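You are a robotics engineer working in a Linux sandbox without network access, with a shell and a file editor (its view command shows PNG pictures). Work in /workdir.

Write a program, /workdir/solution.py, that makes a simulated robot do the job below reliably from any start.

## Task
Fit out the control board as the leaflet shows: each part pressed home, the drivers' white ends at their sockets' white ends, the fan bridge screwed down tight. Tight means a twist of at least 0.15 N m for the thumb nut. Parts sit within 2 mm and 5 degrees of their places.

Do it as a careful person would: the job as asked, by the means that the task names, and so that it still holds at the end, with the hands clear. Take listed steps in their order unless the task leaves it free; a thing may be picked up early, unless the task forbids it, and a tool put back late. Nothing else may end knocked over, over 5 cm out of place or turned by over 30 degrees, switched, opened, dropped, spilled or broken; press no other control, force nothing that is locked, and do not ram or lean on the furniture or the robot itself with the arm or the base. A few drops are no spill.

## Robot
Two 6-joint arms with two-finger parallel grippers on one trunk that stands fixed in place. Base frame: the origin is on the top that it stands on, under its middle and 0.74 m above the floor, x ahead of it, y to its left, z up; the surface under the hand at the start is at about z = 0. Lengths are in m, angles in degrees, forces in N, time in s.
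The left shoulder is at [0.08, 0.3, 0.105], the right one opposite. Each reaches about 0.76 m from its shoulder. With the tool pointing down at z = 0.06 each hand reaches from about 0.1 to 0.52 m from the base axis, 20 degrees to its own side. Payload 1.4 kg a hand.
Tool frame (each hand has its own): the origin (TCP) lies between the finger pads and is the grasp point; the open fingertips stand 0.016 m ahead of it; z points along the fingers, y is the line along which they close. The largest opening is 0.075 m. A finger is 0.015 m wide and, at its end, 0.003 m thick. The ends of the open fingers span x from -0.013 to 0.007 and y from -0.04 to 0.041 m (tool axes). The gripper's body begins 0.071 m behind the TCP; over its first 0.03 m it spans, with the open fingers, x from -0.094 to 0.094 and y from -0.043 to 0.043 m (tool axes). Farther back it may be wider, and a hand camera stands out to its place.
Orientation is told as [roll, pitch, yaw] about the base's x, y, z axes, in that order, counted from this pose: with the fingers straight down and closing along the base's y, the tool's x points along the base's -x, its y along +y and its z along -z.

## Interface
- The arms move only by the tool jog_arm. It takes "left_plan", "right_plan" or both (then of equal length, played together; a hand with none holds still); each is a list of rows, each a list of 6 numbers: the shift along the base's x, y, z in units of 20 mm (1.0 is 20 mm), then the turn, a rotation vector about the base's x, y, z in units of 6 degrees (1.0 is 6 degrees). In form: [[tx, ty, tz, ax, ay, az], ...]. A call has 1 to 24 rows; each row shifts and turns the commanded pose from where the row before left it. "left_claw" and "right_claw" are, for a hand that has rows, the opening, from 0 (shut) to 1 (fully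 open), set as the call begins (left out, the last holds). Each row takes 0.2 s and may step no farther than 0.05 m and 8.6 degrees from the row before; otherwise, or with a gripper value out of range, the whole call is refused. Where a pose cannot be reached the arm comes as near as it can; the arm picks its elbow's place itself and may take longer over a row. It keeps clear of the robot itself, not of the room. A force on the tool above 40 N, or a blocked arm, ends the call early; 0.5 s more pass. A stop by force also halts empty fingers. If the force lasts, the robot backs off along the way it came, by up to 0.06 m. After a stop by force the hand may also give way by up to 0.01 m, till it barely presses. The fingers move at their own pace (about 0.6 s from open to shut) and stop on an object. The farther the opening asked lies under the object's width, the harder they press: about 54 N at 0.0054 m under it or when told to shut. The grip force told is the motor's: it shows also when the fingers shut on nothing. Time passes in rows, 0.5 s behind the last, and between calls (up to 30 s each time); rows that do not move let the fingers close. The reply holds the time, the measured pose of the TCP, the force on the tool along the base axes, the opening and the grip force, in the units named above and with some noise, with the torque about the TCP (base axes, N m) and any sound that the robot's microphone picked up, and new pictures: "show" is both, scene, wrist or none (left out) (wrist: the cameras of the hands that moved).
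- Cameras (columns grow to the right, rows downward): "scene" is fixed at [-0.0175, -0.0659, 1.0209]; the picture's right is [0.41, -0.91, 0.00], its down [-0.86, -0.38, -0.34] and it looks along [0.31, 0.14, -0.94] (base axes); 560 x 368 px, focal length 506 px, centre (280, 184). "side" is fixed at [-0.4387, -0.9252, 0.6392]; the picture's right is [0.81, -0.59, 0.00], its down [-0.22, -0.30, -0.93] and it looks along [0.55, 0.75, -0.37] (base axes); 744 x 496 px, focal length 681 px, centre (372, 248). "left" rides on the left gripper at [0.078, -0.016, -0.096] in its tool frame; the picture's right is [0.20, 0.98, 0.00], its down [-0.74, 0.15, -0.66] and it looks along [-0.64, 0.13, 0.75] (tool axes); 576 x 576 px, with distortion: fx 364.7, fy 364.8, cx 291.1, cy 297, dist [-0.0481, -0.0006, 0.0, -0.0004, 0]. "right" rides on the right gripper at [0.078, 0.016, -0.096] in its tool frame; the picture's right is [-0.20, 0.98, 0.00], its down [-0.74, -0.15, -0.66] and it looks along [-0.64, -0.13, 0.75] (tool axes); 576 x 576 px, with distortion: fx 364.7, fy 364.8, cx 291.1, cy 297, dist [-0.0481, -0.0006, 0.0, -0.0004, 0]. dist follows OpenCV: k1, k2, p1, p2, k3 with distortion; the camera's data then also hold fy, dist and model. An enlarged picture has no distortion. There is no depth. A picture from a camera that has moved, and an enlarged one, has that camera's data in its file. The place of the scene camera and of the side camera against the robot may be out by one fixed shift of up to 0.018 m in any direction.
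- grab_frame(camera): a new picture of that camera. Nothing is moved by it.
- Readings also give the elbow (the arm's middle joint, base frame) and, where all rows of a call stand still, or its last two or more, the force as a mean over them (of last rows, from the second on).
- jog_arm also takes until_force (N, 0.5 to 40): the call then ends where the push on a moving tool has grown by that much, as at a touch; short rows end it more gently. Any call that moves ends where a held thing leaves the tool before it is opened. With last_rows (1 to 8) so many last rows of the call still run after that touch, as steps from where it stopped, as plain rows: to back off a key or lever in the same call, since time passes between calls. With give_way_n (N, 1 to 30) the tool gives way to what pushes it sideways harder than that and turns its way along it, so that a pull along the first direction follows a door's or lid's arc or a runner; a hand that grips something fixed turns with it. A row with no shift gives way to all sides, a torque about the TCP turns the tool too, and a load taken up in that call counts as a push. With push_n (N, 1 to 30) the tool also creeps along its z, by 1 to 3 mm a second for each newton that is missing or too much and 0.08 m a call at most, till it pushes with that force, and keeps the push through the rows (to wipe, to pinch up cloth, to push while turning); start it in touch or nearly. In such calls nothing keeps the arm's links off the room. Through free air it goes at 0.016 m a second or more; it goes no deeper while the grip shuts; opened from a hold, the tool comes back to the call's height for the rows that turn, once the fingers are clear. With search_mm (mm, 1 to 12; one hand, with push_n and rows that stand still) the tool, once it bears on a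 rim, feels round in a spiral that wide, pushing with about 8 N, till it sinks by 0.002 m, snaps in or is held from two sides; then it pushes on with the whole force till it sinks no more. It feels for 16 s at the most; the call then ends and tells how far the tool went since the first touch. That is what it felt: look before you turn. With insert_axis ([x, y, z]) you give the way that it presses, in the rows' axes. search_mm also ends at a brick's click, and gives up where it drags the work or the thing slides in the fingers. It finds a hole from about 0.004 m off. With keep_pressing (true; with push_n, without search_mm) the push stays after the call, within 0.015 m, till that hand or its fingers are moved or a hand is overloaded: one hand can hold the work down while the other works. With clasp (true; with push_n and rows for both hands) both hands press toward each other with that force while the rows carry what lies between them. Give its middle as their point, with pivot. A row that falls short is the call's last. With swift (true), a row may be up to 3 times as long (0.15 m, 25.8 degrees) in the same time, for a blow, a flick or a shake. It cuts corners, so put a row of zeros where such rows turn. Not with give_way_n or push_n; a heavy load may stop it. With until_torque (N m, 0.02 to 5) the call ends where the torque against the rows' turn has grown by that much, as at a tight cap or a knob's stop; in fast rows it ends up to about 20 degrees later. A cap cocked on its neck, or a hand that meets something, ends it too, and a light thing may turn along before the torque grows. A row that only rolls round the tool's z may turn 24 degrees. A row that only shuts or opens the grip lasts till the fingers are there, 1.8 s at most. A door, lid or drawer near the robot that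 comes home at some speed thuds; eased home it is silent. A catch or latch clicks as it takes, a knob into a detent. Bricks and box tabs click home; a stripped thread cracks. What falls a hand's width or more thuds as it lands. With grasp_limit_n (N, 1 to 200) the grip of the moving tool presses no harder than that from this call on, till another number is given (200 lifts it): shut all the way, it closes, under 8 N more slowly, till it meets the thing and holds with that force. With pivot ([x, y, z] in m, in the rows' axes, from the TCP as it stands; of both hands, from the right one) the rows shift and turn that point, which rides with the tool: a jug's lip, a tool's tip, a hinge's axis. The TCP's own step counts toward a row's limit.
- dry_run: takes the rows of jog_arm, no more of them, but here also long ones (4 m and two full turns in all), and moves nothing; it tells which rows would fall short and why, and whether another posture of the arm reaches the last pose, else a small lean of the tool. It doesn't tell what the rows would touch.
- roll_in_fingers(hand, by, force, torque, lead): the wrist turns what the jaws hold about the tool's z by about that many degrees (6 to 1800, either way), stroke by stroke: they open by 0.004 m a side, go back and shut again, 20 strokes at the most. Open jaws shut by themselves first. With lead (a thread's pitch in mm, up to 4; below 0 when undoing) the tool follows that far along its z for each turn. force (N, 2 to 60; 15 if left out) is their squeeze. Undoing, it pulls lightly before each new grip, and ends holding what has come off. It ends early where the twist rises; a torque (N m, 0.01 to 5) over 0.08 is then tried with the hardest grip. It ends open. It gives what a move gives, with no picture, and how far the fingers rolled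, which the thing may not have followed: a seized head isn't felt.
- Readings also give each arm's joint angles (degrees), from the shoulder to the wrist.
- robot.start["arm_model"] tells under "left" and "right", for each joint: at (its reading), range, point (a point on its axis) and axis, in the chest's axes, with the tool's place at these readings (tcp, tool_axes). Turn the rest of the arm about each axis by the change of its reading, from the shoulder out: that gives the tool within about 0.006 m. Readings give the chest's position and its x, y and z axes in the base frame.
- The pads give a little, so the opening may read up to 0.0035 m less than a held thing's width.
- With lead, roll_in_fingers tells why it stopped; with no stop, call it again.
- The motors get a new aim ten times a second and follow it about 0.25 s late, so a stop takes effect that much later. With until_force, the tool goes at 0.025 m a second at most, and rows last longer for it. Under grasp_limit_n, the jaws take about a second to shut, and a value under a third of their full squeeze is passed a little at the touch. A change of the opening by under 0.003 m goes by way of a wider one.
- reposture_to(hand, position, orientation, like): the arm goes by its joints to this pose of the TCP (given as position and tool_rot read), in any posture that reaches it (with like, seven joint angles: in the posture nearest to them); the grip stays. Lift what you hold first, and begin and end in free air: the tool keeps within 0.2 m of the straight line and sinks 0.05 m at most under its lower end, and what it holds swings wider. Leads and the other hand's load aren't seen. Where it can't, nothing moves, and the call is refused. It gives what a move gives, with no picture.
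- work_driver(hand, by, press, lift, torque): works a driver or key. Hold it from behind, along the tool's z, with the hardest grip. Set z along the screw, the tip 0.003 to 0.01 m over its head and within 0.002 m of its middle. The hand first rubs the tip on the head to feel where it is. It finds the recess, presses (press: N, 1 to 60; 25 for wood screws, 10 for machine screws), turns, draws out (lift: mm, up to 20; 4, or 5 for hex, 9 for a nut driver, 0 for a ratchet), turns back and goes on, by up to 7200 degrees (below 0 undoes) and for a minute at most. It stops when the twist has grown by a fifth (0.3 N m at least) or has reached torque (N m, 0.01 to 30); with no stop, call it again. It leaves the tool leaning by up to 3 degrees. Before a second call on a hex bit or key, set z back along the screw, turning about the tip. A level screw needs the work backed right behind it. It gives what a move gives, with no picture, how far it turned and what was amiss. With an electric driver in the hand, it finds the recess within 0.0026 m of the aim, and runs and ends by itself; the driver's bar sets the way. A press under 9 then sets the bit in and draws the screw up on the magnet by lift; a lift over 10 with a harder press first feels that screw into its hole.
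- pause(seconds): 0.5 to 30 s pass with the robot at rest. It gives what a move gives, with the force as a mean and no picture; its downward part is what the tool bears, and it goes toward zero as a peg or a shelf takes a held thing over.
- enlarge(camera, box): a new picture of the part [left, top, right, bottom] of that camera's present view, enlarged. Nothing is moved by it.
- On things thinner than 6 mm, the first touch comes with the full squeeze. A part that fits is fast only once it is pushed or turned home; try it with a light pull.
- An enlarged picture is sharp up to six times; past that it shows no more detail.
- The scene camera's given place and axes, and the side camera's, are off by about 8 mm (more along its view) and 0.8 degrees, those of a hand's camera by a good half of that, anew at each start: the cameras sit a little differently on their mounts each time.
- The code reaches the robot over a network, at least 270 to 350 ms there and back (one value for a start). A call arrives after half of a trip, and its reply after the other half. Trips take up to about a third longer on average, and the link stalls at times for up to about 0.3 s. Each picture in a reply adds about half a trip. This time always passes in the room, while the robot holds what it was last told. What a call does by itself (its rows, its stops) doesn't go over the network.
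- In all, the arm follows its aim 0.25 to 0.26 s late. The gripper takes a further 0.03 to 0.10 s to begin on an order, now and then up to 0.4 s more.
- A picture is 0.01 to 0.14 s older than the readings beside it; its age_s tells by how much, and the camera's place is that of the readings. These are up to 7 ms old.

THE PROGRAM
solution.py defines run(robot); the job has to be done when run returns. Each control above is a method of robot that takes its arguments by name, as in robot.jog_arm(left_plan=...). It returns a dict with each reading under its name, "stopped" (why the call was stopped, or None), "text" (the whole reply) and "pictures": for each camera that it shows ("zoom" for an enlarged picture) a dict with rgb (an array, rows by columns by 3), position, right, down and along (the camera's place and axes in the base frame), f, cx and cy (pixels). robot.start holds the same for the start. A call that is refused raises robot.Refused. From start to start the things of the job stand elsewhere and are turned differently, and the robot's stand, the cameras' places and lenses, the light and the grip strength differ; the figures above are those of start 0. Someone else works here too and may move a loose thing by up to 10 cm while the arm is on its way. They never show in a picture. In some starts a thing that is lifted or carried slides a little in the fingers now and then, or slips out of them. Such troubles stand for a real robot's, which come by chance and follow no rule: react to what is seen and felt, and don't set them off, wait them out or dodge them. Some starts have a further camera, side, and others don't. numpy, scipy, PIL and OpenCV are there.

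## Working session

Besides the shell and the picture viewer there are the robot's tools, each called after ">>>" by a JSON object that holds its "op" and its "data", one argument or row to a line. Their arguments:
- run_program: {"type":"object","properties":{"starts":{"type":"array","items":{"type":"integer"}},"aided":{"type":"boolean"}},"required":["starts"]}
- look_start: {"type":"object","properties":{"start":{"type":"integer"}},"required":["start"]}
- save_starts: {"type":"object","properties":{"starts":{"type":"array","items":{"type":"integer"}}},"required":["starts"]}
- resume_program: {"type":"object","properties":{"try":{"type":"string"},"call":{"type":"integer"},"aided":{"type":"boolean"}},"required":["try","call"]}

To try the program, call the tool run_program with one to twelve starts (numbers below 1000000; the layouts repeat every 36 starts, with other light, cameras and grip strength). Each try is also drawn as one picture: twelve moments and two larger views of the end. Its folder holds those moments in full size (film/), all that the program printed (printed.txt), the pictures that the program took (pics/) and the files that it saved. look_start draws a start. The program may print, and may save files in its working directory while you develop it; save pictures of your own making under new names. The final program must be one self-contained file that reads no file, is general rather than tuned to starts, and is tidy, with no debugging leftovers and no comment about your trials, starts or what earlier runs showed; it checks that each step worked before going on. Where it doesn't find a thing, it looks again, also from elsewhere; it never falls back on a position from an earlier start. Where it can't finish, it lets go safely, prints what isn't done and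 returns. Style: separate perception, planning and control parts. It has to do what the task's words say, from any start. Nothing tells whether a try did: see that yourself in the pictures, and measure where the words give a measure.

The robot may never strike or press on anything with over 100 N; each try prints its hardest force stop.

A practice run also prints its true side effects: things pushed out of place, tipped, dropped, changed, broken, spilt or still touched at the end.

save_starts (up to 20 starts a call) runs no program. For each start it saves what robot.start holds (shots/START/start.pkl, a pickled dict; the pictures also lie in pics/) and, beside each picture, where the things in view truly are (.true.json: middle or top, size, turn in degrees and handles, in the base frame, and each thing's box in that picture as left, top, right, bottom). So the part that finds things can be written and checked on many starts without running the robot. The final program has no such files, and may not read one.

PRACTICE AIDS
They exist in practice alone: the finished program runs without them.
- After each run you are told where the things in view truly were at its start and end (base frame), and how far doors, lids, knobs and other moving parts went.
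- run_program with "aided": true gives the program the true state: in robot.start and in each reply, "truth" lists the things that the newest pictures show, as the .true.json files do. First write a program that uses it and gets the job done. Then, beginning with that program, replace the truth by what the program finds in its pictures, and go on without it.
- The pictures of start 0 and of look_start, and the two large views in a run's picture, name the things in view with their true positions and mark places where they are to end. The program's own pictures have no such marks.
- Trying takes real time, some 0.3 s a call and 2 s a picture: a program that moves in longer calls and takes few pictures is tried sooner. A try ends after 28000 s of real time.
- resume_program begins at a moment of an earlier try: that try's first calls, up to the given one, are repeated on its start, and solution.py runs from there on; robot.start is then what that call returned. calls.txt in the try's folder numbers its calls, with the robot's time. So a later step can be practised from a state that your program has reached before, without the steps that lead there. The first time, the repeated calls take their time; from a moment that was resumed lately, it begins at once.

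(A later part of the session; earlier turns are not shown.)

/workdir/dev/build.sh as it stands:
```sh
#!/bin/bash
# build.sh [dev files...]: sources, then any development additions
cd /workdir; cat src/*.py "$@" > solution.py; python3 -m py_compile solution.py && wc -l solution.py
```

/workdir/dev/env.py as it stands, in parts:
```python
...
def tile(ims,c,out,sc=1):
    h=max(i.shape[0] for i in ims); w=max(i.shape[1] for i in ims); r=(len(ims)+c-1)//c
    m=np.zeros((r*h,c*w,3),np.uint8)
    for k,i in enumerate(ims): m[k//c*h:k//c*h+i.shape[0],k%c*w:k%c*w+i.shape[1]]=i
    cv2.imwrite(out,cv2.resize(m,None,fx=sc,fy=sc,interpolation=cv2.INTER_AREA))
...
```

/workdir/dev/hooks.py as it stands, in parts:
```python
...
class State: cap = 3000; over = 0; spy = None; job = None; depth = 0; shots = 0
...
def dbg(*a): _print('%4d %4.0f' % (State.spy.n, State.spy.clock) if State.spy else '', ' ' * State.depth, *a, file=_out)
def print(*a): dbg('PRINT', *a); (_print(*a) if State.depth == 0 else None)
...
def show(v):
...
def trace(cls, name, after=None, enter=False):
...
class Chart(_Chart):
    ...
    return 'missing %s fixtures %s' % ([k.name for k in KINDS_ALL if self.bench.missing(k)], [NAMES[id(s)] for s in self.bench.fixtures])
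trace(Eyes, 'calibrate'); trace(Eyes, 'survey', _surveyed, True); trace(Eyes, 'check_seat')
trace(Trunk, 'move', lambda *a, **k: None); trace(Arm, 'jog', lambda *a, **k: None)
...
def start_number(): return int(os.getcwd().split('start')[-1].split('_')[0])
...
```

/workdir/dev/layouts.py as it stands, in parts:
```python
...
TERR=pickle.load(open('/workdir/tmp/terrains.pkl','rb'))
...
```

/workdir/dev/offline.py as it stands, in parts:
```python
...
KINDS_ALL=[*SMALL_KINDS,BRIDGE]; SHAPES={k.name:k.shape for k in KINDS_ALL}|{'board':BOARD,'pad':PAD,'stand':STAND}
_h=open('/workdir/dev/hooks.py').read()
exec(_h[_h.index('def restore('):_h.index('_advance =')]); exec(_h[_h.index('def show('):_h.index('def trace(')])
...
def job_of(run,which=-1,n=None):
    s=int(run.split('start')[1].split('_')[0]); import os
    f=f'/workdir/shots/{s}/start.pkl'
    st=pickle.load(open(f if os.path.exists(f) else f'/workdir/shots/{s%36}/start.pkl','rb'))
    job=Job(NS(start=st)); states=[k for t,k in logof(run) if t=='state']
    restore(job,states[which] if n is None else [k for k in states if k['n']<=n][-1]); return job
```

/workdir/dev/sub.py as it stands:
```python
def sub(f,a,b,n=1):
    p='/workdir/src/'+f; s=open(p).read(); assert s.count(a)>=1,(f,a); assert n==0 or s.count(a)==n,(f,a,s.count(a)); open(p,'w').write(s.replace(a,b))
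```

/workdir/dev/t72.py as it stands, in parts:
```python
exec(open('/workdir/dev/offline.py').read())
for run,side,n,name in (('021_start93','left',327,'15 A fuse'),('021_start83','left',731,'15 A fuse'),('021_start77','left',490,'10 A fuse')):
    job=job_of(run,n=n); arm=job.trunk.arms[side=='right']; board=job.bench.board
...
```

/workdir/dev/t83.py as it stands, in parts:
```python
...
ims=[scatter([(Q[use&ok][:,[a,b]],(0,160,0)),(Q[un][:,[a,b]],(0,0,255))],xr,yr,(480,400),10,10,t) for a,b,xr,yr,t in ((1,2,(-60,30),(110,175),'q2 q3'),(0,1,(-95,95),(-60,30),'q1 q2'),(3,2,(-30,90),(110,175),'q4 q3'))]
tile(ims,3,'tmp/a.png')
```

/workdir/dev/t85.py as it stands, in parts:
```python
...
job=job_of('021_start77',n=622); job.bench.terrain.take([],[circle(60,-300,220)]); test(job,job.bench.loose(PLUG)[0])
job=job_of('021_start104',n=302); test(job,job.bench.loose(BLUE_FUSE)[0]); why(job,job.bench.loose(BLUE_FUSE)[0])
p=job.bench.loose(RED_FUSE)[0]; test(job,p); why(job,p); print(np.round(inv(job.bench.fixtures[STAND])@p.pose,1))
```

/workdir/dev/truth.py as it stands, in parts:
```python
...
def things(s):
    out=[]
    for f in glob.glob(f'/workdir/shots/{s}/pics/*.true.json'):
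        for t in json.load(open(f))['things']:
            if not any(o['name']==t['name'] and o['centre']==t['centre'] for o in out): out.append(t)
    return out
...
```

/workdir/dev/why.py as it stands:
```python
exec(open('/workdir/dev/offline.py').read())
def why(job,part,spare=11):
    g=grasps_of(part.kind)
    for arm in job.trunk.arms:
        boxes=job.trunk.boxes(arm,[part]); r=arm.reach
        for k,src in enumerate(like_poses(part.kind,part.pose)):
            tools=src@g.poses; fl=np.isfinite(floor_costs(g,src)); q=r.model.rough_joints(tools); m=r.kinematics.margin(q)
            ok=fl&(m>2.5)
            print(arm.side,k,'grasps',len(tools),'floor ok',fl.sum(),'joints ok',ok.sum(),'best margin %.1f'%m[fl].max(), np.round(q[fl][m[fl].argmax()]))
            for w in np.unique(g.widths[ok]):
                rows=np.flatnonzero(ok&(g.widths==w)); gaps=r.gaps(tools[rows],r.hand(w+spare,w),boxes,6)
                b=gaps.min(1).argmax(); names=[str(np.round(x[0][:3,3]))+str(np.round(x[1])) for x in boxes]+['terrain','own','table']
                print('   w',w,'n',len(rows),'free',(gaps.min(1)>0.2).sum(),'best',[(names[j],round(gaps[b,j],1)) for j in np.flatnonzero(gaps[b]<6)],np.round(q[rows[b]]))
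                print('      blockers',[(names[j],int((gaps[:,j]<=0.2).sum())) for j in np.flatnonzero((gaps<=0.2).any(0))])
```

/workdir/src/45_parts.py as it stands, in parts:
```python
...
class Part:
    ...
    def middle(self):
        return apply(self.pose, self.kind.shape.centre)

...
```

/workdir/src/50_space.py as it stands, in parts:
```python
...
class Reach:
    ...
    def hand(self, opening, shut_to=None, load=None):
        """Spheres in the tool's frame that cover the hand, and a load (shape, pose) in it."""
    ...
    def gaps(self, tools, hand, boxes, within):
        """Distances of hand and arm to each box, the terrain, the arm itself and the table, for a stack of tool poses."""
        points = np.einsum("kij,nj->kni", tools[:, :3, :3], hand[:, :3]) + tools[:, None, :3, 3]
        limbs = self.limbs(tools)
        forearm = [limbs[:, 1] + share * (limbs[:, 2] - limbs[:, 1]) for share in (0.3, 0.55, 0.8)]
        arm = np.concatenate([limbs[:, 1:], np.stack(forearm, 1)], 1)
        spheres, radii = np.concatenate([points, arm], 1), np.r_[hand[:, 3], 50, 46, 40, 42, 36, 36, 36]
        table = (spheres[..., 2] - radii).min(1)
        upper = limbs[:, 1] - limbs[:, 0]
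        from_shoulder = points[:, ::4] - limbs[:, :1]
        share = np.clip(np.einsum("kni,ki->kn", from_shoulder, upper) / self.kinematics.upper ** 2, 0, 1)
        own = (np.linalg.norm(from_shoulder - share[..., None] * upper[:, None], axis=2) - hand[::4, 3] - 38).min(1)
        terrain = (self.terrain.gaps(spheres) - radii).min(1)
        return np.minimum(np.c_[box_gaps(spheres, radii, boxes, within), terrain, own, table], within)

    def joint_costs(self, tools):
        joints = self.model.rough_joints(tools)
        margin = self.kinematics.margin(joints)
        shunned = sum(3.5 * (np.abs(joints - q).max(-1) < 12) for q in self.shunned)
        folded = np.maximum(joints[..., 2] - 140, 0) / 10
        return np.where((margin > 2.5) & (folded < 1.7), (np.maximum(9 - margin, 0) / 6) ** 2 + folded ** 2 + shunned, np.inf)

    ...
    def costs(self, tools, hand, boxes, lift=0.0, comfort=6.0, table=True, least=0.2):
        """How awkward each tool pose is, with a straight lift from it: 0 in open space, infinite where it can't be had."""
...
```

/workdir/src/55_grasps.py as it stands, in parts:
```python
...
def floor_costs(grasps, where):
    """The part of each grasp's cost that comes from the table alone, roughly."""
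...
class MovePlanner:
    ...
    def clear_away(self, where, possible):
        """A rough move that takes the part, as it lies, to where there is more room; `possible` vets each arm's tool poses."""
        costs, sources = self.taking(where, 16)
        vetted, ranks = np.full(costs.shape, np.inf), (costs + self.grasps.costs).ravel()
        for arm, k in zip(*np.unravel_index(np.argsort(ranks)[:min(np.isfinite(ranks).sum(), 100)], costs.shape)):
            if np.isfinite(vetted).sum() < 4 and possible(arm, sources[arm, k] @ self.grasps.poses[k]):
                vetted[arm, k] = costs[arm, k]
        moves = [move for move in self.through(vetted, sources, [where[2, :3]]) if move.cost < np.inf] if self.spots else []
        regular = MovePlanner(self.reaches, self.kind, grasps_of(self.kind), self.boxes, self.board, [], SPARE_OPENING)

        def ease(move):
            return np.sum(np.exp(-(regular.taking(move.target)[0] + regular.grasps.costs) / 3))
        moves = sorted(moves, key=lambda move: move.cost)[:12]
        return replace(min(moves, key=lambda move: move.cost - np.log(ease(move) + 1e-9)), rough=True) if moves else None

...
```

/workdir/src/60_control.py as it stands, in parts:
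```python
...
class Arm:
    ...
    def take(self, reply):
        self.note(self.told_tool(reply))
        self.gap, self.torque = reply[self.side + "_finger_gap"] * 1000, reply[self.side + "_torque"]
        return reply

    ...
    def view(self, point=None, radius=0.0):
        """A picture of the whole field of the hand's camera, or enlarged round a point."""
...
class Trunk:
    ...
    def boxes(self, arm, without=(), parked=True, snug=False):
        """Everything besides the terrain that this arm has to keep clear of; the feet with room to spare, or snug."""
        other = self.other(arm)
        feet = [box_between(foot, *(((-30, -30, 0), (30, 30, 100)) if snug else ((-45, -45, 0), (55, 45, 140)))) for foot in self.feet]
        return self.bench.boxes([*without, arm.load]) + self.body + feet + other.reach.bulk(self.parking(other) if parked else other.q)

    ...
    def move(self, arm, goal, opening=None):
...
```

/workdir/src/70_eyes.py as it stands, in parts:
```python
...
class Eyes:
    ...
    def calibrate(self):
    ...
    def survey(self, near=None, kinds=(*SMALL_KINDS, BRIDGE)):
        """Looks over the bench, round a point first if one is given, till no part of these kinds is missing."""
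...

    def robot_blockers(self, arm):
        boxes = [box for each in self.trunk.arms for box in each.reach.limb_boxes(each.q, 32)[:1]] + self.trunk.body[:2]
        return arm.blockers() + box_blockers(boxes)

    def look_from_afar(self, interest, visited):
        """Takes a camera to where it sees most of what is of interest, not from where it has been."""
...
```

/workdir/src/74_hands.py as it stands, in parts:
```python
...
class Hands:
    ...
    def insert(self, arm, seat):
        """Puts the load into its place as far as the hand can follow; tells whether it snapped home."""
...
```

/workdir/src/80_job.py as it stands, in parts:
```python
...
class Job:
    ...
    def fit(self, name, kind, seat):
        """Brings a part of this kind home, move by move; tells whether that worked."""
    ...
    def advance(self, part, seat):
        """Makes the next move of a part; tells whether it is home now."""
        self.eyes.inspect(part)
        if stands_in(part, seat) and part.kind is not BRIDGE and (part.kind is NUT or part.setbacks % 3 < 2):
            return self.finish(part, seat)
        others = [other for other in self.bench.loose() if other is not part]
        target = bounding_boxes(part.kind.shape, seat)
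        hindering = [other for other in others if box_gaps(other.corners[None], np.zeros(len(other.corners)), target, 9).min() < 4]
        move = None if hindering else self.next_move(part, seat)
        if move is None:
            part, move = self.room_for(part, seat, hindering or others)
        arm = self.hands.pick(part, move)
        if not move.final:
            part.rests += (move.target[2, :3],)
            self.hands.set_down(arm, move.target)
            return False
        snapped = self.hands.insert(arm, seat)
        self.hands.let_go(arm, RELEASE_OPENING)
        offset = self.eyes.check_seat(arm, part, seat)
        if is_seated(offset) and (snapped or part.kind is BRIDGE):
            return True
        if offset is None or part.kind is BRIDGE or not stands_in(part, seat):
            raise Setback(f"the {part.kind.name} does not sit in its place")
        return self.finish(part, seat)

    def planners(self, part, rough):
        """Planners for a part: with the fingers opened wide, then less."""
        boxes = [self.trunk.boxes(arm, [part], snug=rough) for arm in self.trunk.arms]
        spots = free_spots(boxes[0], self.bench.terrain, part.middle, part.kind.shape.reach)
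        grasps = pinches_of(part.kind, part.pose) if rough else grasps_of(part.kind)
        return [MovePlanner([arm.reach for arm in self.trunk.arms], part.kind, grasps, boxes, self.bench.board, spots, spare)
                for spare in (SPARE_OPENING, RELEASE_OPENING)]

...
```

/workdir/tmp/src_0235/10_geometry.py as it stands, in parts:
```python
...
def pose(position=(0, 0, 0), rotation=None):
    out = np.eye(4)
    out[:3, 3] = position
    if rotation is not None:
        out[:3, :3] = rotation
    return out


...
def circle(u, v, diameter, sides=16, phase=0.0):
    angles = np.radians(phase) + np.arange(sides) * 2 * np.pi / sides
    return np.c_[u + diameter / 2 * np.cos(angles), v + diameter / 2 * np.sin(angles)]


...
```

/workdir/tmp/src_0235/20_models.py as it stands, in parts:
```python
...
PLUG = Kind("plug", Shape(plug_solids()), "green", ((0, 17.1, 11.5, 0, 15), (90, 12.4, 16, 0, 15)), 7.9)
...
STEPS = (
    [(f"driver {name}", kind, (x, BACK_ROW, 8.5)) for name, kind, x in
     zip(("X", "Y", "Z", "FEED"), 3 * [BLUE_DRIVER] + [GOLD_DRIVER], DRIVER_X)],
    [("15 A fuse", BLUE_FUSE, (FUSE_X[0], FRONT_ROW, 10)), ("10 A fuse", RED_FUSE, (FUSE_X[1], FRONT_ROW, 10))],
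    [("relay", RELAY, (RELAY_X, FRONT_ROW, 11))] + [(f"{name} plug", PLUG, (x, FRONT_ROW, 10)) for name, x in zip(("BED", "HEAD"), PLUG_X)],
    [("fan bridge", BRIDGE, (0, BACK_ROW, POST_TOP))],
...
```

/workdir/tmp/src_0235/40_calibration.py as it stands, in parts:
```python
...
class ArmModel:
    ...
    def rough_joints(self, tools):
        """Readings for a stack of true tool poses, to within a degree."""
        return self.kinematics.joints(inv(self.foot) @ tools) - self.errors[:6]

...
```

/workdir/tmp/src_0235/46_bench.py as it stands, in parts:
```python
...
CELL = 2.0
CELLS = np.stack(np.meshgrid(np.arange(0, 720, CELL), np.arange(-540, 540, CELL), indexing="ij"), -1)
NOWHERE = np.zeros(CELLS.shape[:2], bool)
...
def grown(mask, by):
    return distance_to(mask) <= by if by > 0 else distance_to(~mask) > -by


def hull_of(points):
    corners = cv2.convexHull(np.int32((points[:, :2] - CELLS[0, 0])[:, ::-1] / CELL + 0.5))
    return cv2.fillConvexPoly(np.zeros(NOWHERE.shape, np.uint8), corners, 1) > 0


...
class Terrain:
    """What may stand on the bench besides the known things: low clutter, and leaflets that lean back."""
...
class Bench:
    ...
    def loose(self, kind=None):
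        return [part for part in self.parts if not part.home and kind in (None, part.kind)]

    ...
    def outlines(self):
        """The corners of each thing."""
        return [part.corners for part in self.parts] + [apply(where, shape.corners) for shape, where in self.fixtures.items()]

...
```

```bash
cd /workdir; python3 - <<'E'
exec(open('/workdir/dev/sub.py').read())
sub('50_space.py','hand[::4, 3] - 38).min(1)','hand[::4, 3] - np.interp(share, (0.15, 0.3), (38, 30))).min(1)')
sub('55_grasps.py','key=lambda move: move.cost)[:12]','key=lambda move: move.cost)[:8]')
E
cat > dev/t86.py <<'E'
exec(open('/workdir/dev/layouts.py').read())
job=job_of('021_start77',n=622); job.bench.terrain.take([],[circle(60,-300,220)]); part=job.bench.loose(PLUG)[0]
pl=job.planners(part,True)[0]; g=pl.grasps; r=pl.reaches[1]; boxes=pl.boxes[1]
tools=part.pose@g.poses; q=r.model.rough_joints(tools); ok=np.isfinite(r.joint_costs(tools)); print(len(tools),ok.sum(),np.isfinite(floor_costs(g,part.pose))[ok].sum())
gaps=r.gaps(tools[ok],r.hand(31,20),boxes,16); names=[str(np.round(x[0][:3,3]))+str(np.round(x[1])) for x in boxes]+['terrain','own','table']
print([(names[j],int((gaps[:,j]<=0.2).sum())) for j in np.flatnonzero((gaps<=0.2).any(0))])
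js=np.flatnonzero((gaps<=0.2).any(0))
for k in np.argsort(-gaps.min(1))[:40:2]: print(q[ok][k].round(),gaps[k,js].round(),g.costs[ok][k].round(1))
print(job.trunk.arms[1].model.errors.round(1))
E
python3 dev/t86.py 2>&1 | cut -c1-250
```

```text
1512 829 721
[('[ 288. -231.    2.][70. 48.  2.]', 23), ('[ 264. -277.   10.][14.  8.  6.]', 14), ('[-75.   0.  75.][ 75. 260.  75.]', 11), ('[  60. -300.    3.][ 38. 103.   3.]', 44), ('[  60. -300.   50.][30. 30. 50.]', 441), ('terrain', 249), ('own', 738), ('t
[-38. -19. 146.  67.  87.  22.] [16. 16. 16. 16. 15.  3.  7. 16.] 5.6
[-38. -18. 147.  66.  87.  22.] [16. 16. 16. 13. 15.  1.  5. 10.] 4.9
[-36. -25. 149.  65.  88.  24.] [16. 16. 16. 12. 11.  3.  1. 10.] 4.8
[-33. -18. 145.  67.  88.  18.] [16. 16. 16. 16. 16.  4. -0. 16.] 5.6
[-44. -20. 148.  66.  86.  26.] [16. 16. 16. 13. 10.  1. -1. 10.] 3.2
[-31. -24. 147.  67.  89.  19.] [16. 16. 16. 16. 16.  8. -2. 16.] 5.5
[-30. -31. 149.  66.  90.  21.] [16. 16. 16. 16. 13. 12. -2. 16.] 5.5
[-28. -11. 143.  68.  88.  13.] [16. 16. 16. 16. 16.  2. -3. 16.] 3.9
[-52. -17. 146.  68.  83.  28.] [16. 16. 16. 16.  8.  2. -3. 16.] 2.7
[-31. -24. 148.  65.  89.  19.] [16. 16. 16. 13. 16.  5. -4. 10.] 4.8
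[-52. -16. 148.  66.  83.  28.] [16. 16. 16. 13.  8. -4. -3. 10.] 2.0
[-40. -12. 145.  66.  86.  20.] [16. 16. 16. 13. 16. -4.  6. 10.] 5.0
[-29.  -5. 141.  69.  88.  12.] [16. 16. 16. 16. 16. -4. -1. 16.] 4.1
[-48.  -8. 144.  68.  84.  22.] [16. 16. 16. 16. 16. -4. 13. 16.] 4.1
[-35.  -6. 141.  68.  86.  15.] [16. 16. 16. 16. 16. -4.  7. 16.] 5.8
[ 29. -12. 146.  68. 101. -18.] [16. 16. 16. 16. 15.  5. -5. 16.] 4.1
[-34. -32. 149.  67.  89.  27.] [16. 16. 16. 16.  7. 11. -5. 16.] 5.4
[ 39.  -1. 147.  67. 104. -16.] [16. 16. 16. 14. 14. 14. -5. 10.] 2.5
[-28. -10. 144.  66.  88.  13.] [16. 16. 16. 15. 16. -4. -6. 10.] 3.3
[ 31.  -6. 145.  69. 102. -16.] [16. 16. 16. 16. 16.  4. -7. 16.] 4.2
[-0.3  0.3 -0.2  1.  -0.7 -4.6 -0.   0.2 -0.   0.2 -0.3  0.  -0.1 -0.  -0.  -0.1 -0.  -0.   0.  -0.2 -0.2 -0.6 -0.2  0.   1.5  0.3 -3.7  0.1 -1.  -0.   1.3 -2.7 10.9
  0.6 -0.1  0.2]
```

```bash
cd /workdir; cat > dev/t87.py <<'E'
exec(open('/workdir/dev/layouts.py').read())
ims=[]
for r in ['021_start77','021_start104','021_start83','021_start93']:
    t=Terrain(); t.free,t.shown,t.paper,_=TERR[r]; t.take([],[circle(60,-300,220),circle(60,300,220)]); job=job_of(r,0)
    im=np.full(NOWHERE.shape+(3,),255,np.uint8); im[~t.shown]=(220,220,220); im[t.to_clutter<0]=(120,160,255); im[t.to_tall<0]=(60,60,200); im[(t.to_clutter<0)&~t.shown&(t.to_tall>=0)]=(200,150,120); im[(t.to_tall<0)&~t.shown]=(120,40,120)
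    for c in job.bench.outlines(): im[hull_of(c)&~grown(hull_of(c),-3)]=(0,120,0)
    for x in range(100,700,100): im[x//2,::6]=0
    im=im[::-1,::-1].copy(); cv2.putText(im,r,(200,340),0,0.7,(0,0,0),2); ims.append(im)
tile(ims,2,'tmp/a.png',1)
E
python3 dev/t87.py
```

```text
(no output)
```

View /workdir/tmp/a.png

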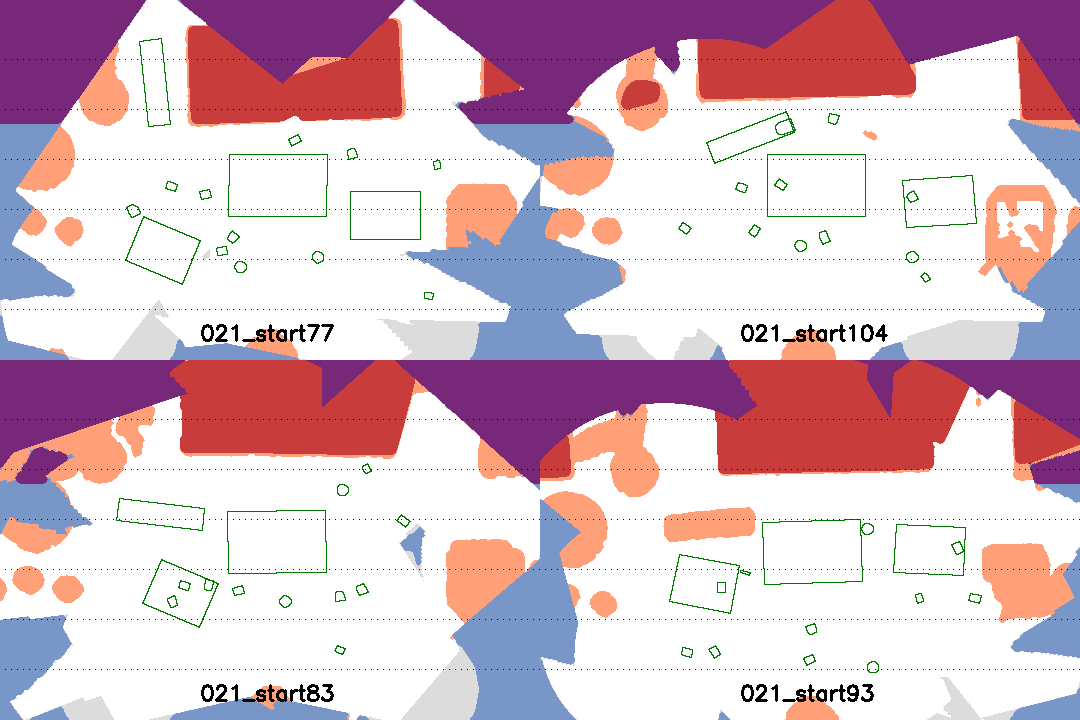

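```bash
cd /workdir; python3 - <<'E'
exec(open('/workdir/dev/sub.py').read())
sub('70_eyes.py','''    def robot_blockers(self, arm):''','''    def look_round(self, point):
        """Maps what has not been seen of the bench round a point; tells whether that freed any of it."""
        terrain, visited = self.bench.terrain, []
        near = grown(hull_of(point[None]), 140) & (CELLS[..., 0] < 600)
        unseen = near & ~terrain.shown & ~terrain.free
        interest = np.float32(unseen)
        for _ in range(3):
            if np.sum(interest) * CELL ** 2 > 600:
                with suppress(Setback):
                    arm = self.look_from_afar(interest, visited)
                    terrain.take([Chart(arm.view(), self.robot_blockers(arm))], self.bench.outlines())
                    interest[terrain.shown] = 0
        return np.sum(unseen & terrain.free) * CELL ** 2 > 300

    def robot_blockers(self, arm):''')
sub('80_job.py','''        if move is None:
            part, move = self.room_for''','''        if move is None:
            if self.eyes.look_round(part.middle):
                return False
            part, move = self.room_for''')
h=open('dev/hooks.py').read()
h=h.replace("trace(Eyes, 'check_seat')","trace(Eyes, 'check_seat'); trace(Eyes, 'look_round')")
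open('dev/hooks.py','w').write(h)
E
cat > dev/e11.py <<'E'
# only the part nearest to a spot
NEAR = {5: [((130, -317), 'BED plug', PLUG)], 29: [((146, -285), 'fuse', None)], 8: [((133, -227), 'fuse', None)], 24: [((100, 200), 'driver', None)], 32: [((484, -46), 'fuse', None)], 31: [((547, -326), 'fuse', None)]}
State.cap = 1100
def carry_out(self):
    self.eyes.calibrate(); self.eyes.survey()
    for spot, _, _ in NEAR[start_number() % 36]:
        part = min(self.bench.parts, key=lambda p: np.linalg.norm(p.middle[:2] - spot)); dbg('CHOSEN', show(part))
        for other in self.bench.loose(part.kind): other.setbacks = 6 * (other is not part)
        name, kind, place = next(s for step in STEPS for s in step if s[1] is part.kind)
        if self.fit(name, kind, self.bench.board @ pose(place)): self.undone.remove(name)
Job.carry_out = carry_out
E
python3 - <<'E'
import sys; sys.path.insert(0,'/workdir/dev')
from truth import things
print([(t['centre'],t['tilt']) for t in things(24) if t['name']=='stepper driver'])
E
```

```text
[([0.237, 0.189, 0.017], 0), ([0.168, 0.16, 0.017], 0), ([0.139, 0.239, 0.012], 180), ([0.289, 0.025, 0.018], 0)]
```

```bash
cd /workdir; sed -i 's/((100, 200), /((139, 239), /' dev/e11.py; dev/build.sh dev/hooks.py dev/e11.py
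```

```text
2840 solution.py
```

>>> {"op": "run_program", "data": {
  "starts": [5,29,8,24]
}}

```text
start 5: the program ran to its end; ended at 706 s after 263 calls; force stops 0; side effects: none; picture: runs/024_start5/film.png
truly, at the start (base frame, m): fan bridge middle [0.555, 0.233, 0.008], turned -173.0 degrees; stepper driver middle [0.348, 0.198, 0.012], turned 162.0 degrees; stepper driver middle [0.218, 0.098, 0.012], turned 9.0 degrees; stepper driver middle [0.301, 0.276, 0.008], turned -134.0 degrees; stepper driver middle [0.331, 0.131, 0.012], turned 13.0 degrees; terminal plug middle [0.13, -0.317, 0.012], turned 84.0 degrees; terminal plug middle [0.392, -0.335, 0.012], turned 12.0 degrees; blade fuse middle [0.414, -0.161, 0.002], turned -78.0 degrees; blade fuse middle [0.246, 0.075, 0.002], turned 51.0 degrees; plug-in relay middle [0.442, -0.049, 0.017], turned 116.0 degrees; thumb nut middle [0.186, 0.06, 0.011], turned 34.0 degrees; thumb nut middle [0.207, -0.096, 0.011], turned -27.0 degrees; parts stand middle [0.29, -0.23, 0.008], turned -90.0 degrees; magnifying glass middle [0.57, 0.33, 0.009], turned 176.0 degrees; turntable platter middle [0.408, 0.465, 0.018], turned 20.0 degrees; planet gear middle [0.258, 0.401, 0.007], turned -24.0 degrees
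truly, at the end (base frame, m): fan bridge middle [0.555, 0.233, 0.008], turned -173.0 degrees; stepper driver middle [0.348, 0.198, 0.012], turned 162.0 degrees; stepper driver middle [0.218, 0.098, 0.012], turned 9.0 degrees; stepper driver middle [0.301, 0.276, 0.008], turned -134.0 degrees; stepper driver middle [0.331, 0.131, 0.012], turned 13.0 degrees; terminal plug middle [0.13, -0.317, 0.012], turned 84.0 degrees; terminal plug middle [0.392, -0.335, 0.012], turned 12.0 degrees; blade fuse middle [0.414, -0.161, 0.002], turned -78.0 degrees; blade fuse middle [0.246, 0.075, 0.002], turned 51.0 degrees; plug-in relay middle [0.442, -0.049, 0.017], turned 116.0 degrees; thumb nut middle [0.186, 0.06, 0.011], turned 34.0 degrees; thumb nut middle [0.377, 0.061, 0.063], turned -72.0 degrees; scrap tray middle [0.275, -0.42, 0.014], turned -90.0 degrees; planet gear middle [0.258, 0.401, 0.007], turned -24.0 degrees; planet gear middle [0.276, 0.476, 0.007], turned -46.0 degrees; new hotend middle [0.268, -0.527, 0.011], turned -96.0 degrees
Not done: driver X, driver Y, driver Z, driver FEED, 15 A fuse, 10 A fuse, relay, BED plug, HEAD plug, fan bridge, right nut

start 29: the program ran to its end; ended at 705 s after 307 calls; force stops 0; side effects: none; picture: runs/024_start29/film.png
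truly, at the start (base frame, m): fan bridge middle [0.471, 0.155, 0.008], turned -96.0 degrees; stepper driver middle [0.256, 0.327, 0.012], turned 121.0 degrees; stepper driver middle [0.156, 0.054, 0.012], turned 18.0 degrees; stepper driver middle [0.179, 0.236, 0.012], turned -113.0 degrees; stepper driver middle [0.404, 0.233, 0.012], turned -60.0 degrees; terminal plug middle [0.47, -0.055, 0.012], turned -156.0 degrees; terminal plug middle [0.15, -0.195, 0.012], turned 17.0 degrees; blade fuse middle [0.424, -0.178, 0.002], turned -15.0 degrees; blade fuse middle [0.146, -0.285, 0.002], turned 66.0 degrees; plug-in relay middle [0.435, -0.094, 0.017], turned 131.0 degrees; thumb nut middle [0.378, -0.351, 0.011], turned -6.0 degrees; thumb nut middle [0.384, -0.251, 0.011], turned -94.0 degrees; parts stand middle [0.29, -0.23, 0.008], turned -90.0 degrees; antistatic pad middle [0.29, 0.2, 0.003], turned -90.0 degrees; magnifying glass middle [0.57, 0.33, 0.009], turned 176.0 degrees; turntable platter middle [0.408, 0.465, 0.018], turned 20.0 degrees
truly, at the end (base frame, m): fan bridge middle [0.471, 0.155, 0.008], turned -96.0 degrees; stepper driver middle [0.256, 0.327, 0.012], turned 121.0 degrees; stepper driver middle [0.156, 0.054, 0.012], turned 18.0 degrees; stepper driver middle [0.179, 0.236, 0.012], turned -113.0 degrees; stepper driver middle [0.404, 0.233, 0.012], turned -60.0 degrees; terminal plug middle [0.47, -0.055, 0.012], turned -156.0 degrees; terminal plug middle [0.15, -0.195, 0.012], turned 17.0 degrees; blade fuse middle [0.424, -0.178, 0.002], turned -15.0 degrees; blade fuse middle [0.167, 0.147, 0.002], turned 101.0 degrees; plug-in relay middle [0.435, -0.094, 0.017], turned 131.0 degrees; thumb nut middle [0.378, -0.351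, 0.011], turned -6.0 degrees; thumb nut middle [0.384, -0.251, 0.011], turned -94.0 degrees; planet gear middle [0.258, 0.401, 0.007], turned -24.0 degrees; scrap tray middle [0.275, -0.42, 0.014], turned -90.0 degrees; new hotend middle [0.268, -0.527, 0.011], turned -96.0 degrees; turntable platter middle [0.408, 0.465, 0.018], turned 20.0 degrees
Not done: driver X, driver Y, driver Z, driver FEED, 15 A fuse, 10 A fuse, relay, BED plug, HEAD plug, fan bridge, left nut, right nut

start 8: the program ran to its end; ended at 408 s after 180 calls; force stops 0; side effects: none; picture: runs/024_start8/film.png
truly, at the start (base frame, m): fan bridge middle [0.419, 0.209, 0.008], turned -88.0 degrees; stepper driver middle [0.364, 0.246, 0.014], turned -113.0 degrees; stepper driver middle [0.113, 0.04, 0.012], turned -46.0 degrees; stepper driver middle [0.323, 0.351, 0.012], turned -145.0 degrees; stepper driver middle [0.238, 0.12, 0.012], turned 33.0 degrees; terminal plug middle [0.377, -0.282, 0.012], turned -148.0 degrees; terminal plug middle [0.209, -0.253, 0.012], turned 90.0 degrees; blade fuse middle [0.191, -0.027, 0.002], turned -135.0 degrees; blade fuse middle [0.133, -0.227, 0.002], turned 119.0 degrees; plug-in relay middle [0.45, -0.09, 0.017], turned 24.0 degrees; thumb nut middle [0.26, 0.014, 0.011], turned 26.0 degrees; thumb nut middle [0.442, 0.039, 0.011], turned 0.0 degrees; antistatic pad middle [0.302, 0.22, 0.003], turned -95.0 degrees; parts stand middle [0.29, -0.23, 0.008], turned -90.0 degrees; magnifying glass middle [0.57, 0.33, 0.009], turned 176.0 degrees; turntable platter middle [0.408, 0.465, 0.018], turned 20.0 degrees
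truly, at the end (base frame, m): fan bridge middle [0.419, 0.209, 0.008], turned -88.0 degrees; stepper driver middle [0.364, 0.246, 0.014], turned -113.0 degrees; stepper driver middle [0.113, 0.04, 0.012], turned -46.0 degrees; stepper driver middle [0.323, 0.351, 0.012], turned -145.0 degrees; stepper driver middle [0.238, 0.12, 0.012], turned 33.0 degrees; terminal plug middle [0.377, -0.282, 0.012], turned -148.0 degrees; terminal plug middle [0.209, -0.253, 0.012], turned 90.0 degrees; blade fuse middle [0.191, -0.027, 0.002], turned -135.0 degrees; blade fuse middle [0.319, -0.045, 0.028], turned 90.0 degrees; plug-in relay middle [0.45, -0.09, 0.017], turned 24.0 degrees; thumb nut middle [0.26, 0.014, 0.011], turned 26.0 degrees; thumb nut middle [0.442, 0.039, 0.011], turned 0.0 degrees; scrap tray middle [0.275, -0.42, 0.014], turned -90.0 degrees; planet gear middle [0.258, 0.401, 0.007], turned -24.0 degrees; planet gear middle [0.276, 0.476, 0.007], turned -46.0 degrees; new hotend middle [0.268, -0.527, 0.011], turned -96.0 degrees
Not done: driver X, driver Y, driver Z, driver FEED, 15 A fuse, relay, BED plug, HEAD plug, fan bridge, left nut, right nut

start 24: the program ran to its end; ended at 541 s after 211 calls; force stops 0; side effects: none; picture: runs/024_start24/film.png
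truly, at the start (base frame, m): fan bridge middle [0.344, 0.236, 0.008], turned -95.0 degrees; stepper driver middle [0.237, 0.189, 0.017], turned 15.0 degrees; stepper driver middle [0.168, 0.16, 0.017], turned 179.0 degrees; stepper driver middle [0.139, 0.239, 0.012], turned -106.0 degrees; stepper driver middle [0.289, 0.025, 0.018], turned -4.0 degrees; terminal plug middle [0.241, -0.107, 0.012], turned 99.0 degrees; terminal plug middle [0.375, -0.154, 0.012], turned -106.0 degrees; blade fuse middle [0.185, 0.062, 0.002], turned 93.0 degrees; blade fuse middle [0.165, -0.029, 0.002], turned 104.0 degrees; plug-in relay middle [0.412, -0.288, 0.017], turned -152.0 degrees; thumb nut middle [0.425, -0.158, 0.011], turned 90.0 degrees; thumb nut middle [0.186, -0.074, 0.011], turned 98.0 degrees; parts stand middle [0.29, -0.23, 0.008], turned -90.0 degrees; magnifying glass middle [0.57, 0.33, 0.009], turned 176.0 degrees; turntable platter middle [0.408, 0.465, 0.018], turned 20.0 degrees; planet gear middle [0.258, 0.401, 0.007], turned -24.0 degrees
truly, at the end (base frame, m): fan bridge middle [0.344, 0.236, 0.008], turned -95.0 degrees; stepper driver middle [0.237, 0.189, 0.017], turned 16.0 degrees; stepper driver middle [0.168, 0.16, 0.017], turned 179.0 degrees; stepper driver middle [0.377, 0.03, 0.029], turned -90.0 degrees; stepper driver middle [0.289, 0.025, 0.018], turned -4.0 degrees; terminal plug middle [0.241, -0.107, 0.012], turned 99.0 degrees; terminal plug middle [0.375, -0.154, 0.012], turned -106.0 degrees; blade fuse middle [0.185, 0.062, 0.002], turned 93.0 degrees; blade fuse middle [0.182, -0.15, 0.002], turned 63.0 degrees; plug-in relay middle [0.412, -0.288, 0.017], turned -152.0 degrees; thumb nut middle [0.425, -0.158,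 0.011], turned 90.0 degrees; thumb nut middle [0.186, -0.074, 0.011], turned 98.0 degrees; scrap tray middle [0.275, -0.42, 0.014], turned -90.0 degrees; planet gear middle [0.258, 0.401, 0.007], turned -24.0 degrees; new hotend middle [0.268, -0.527, 0.011], turned -96.0 degrees; turntable platter middle [0.408, 0.465, 0.018], turned 20.0 degrees
Not done: driver Y, driver Z, driver FEED, 15 A fuse, 10 A fuse, relay, BED plug, HEAD plug, fan bridge, left nut, right nut
```

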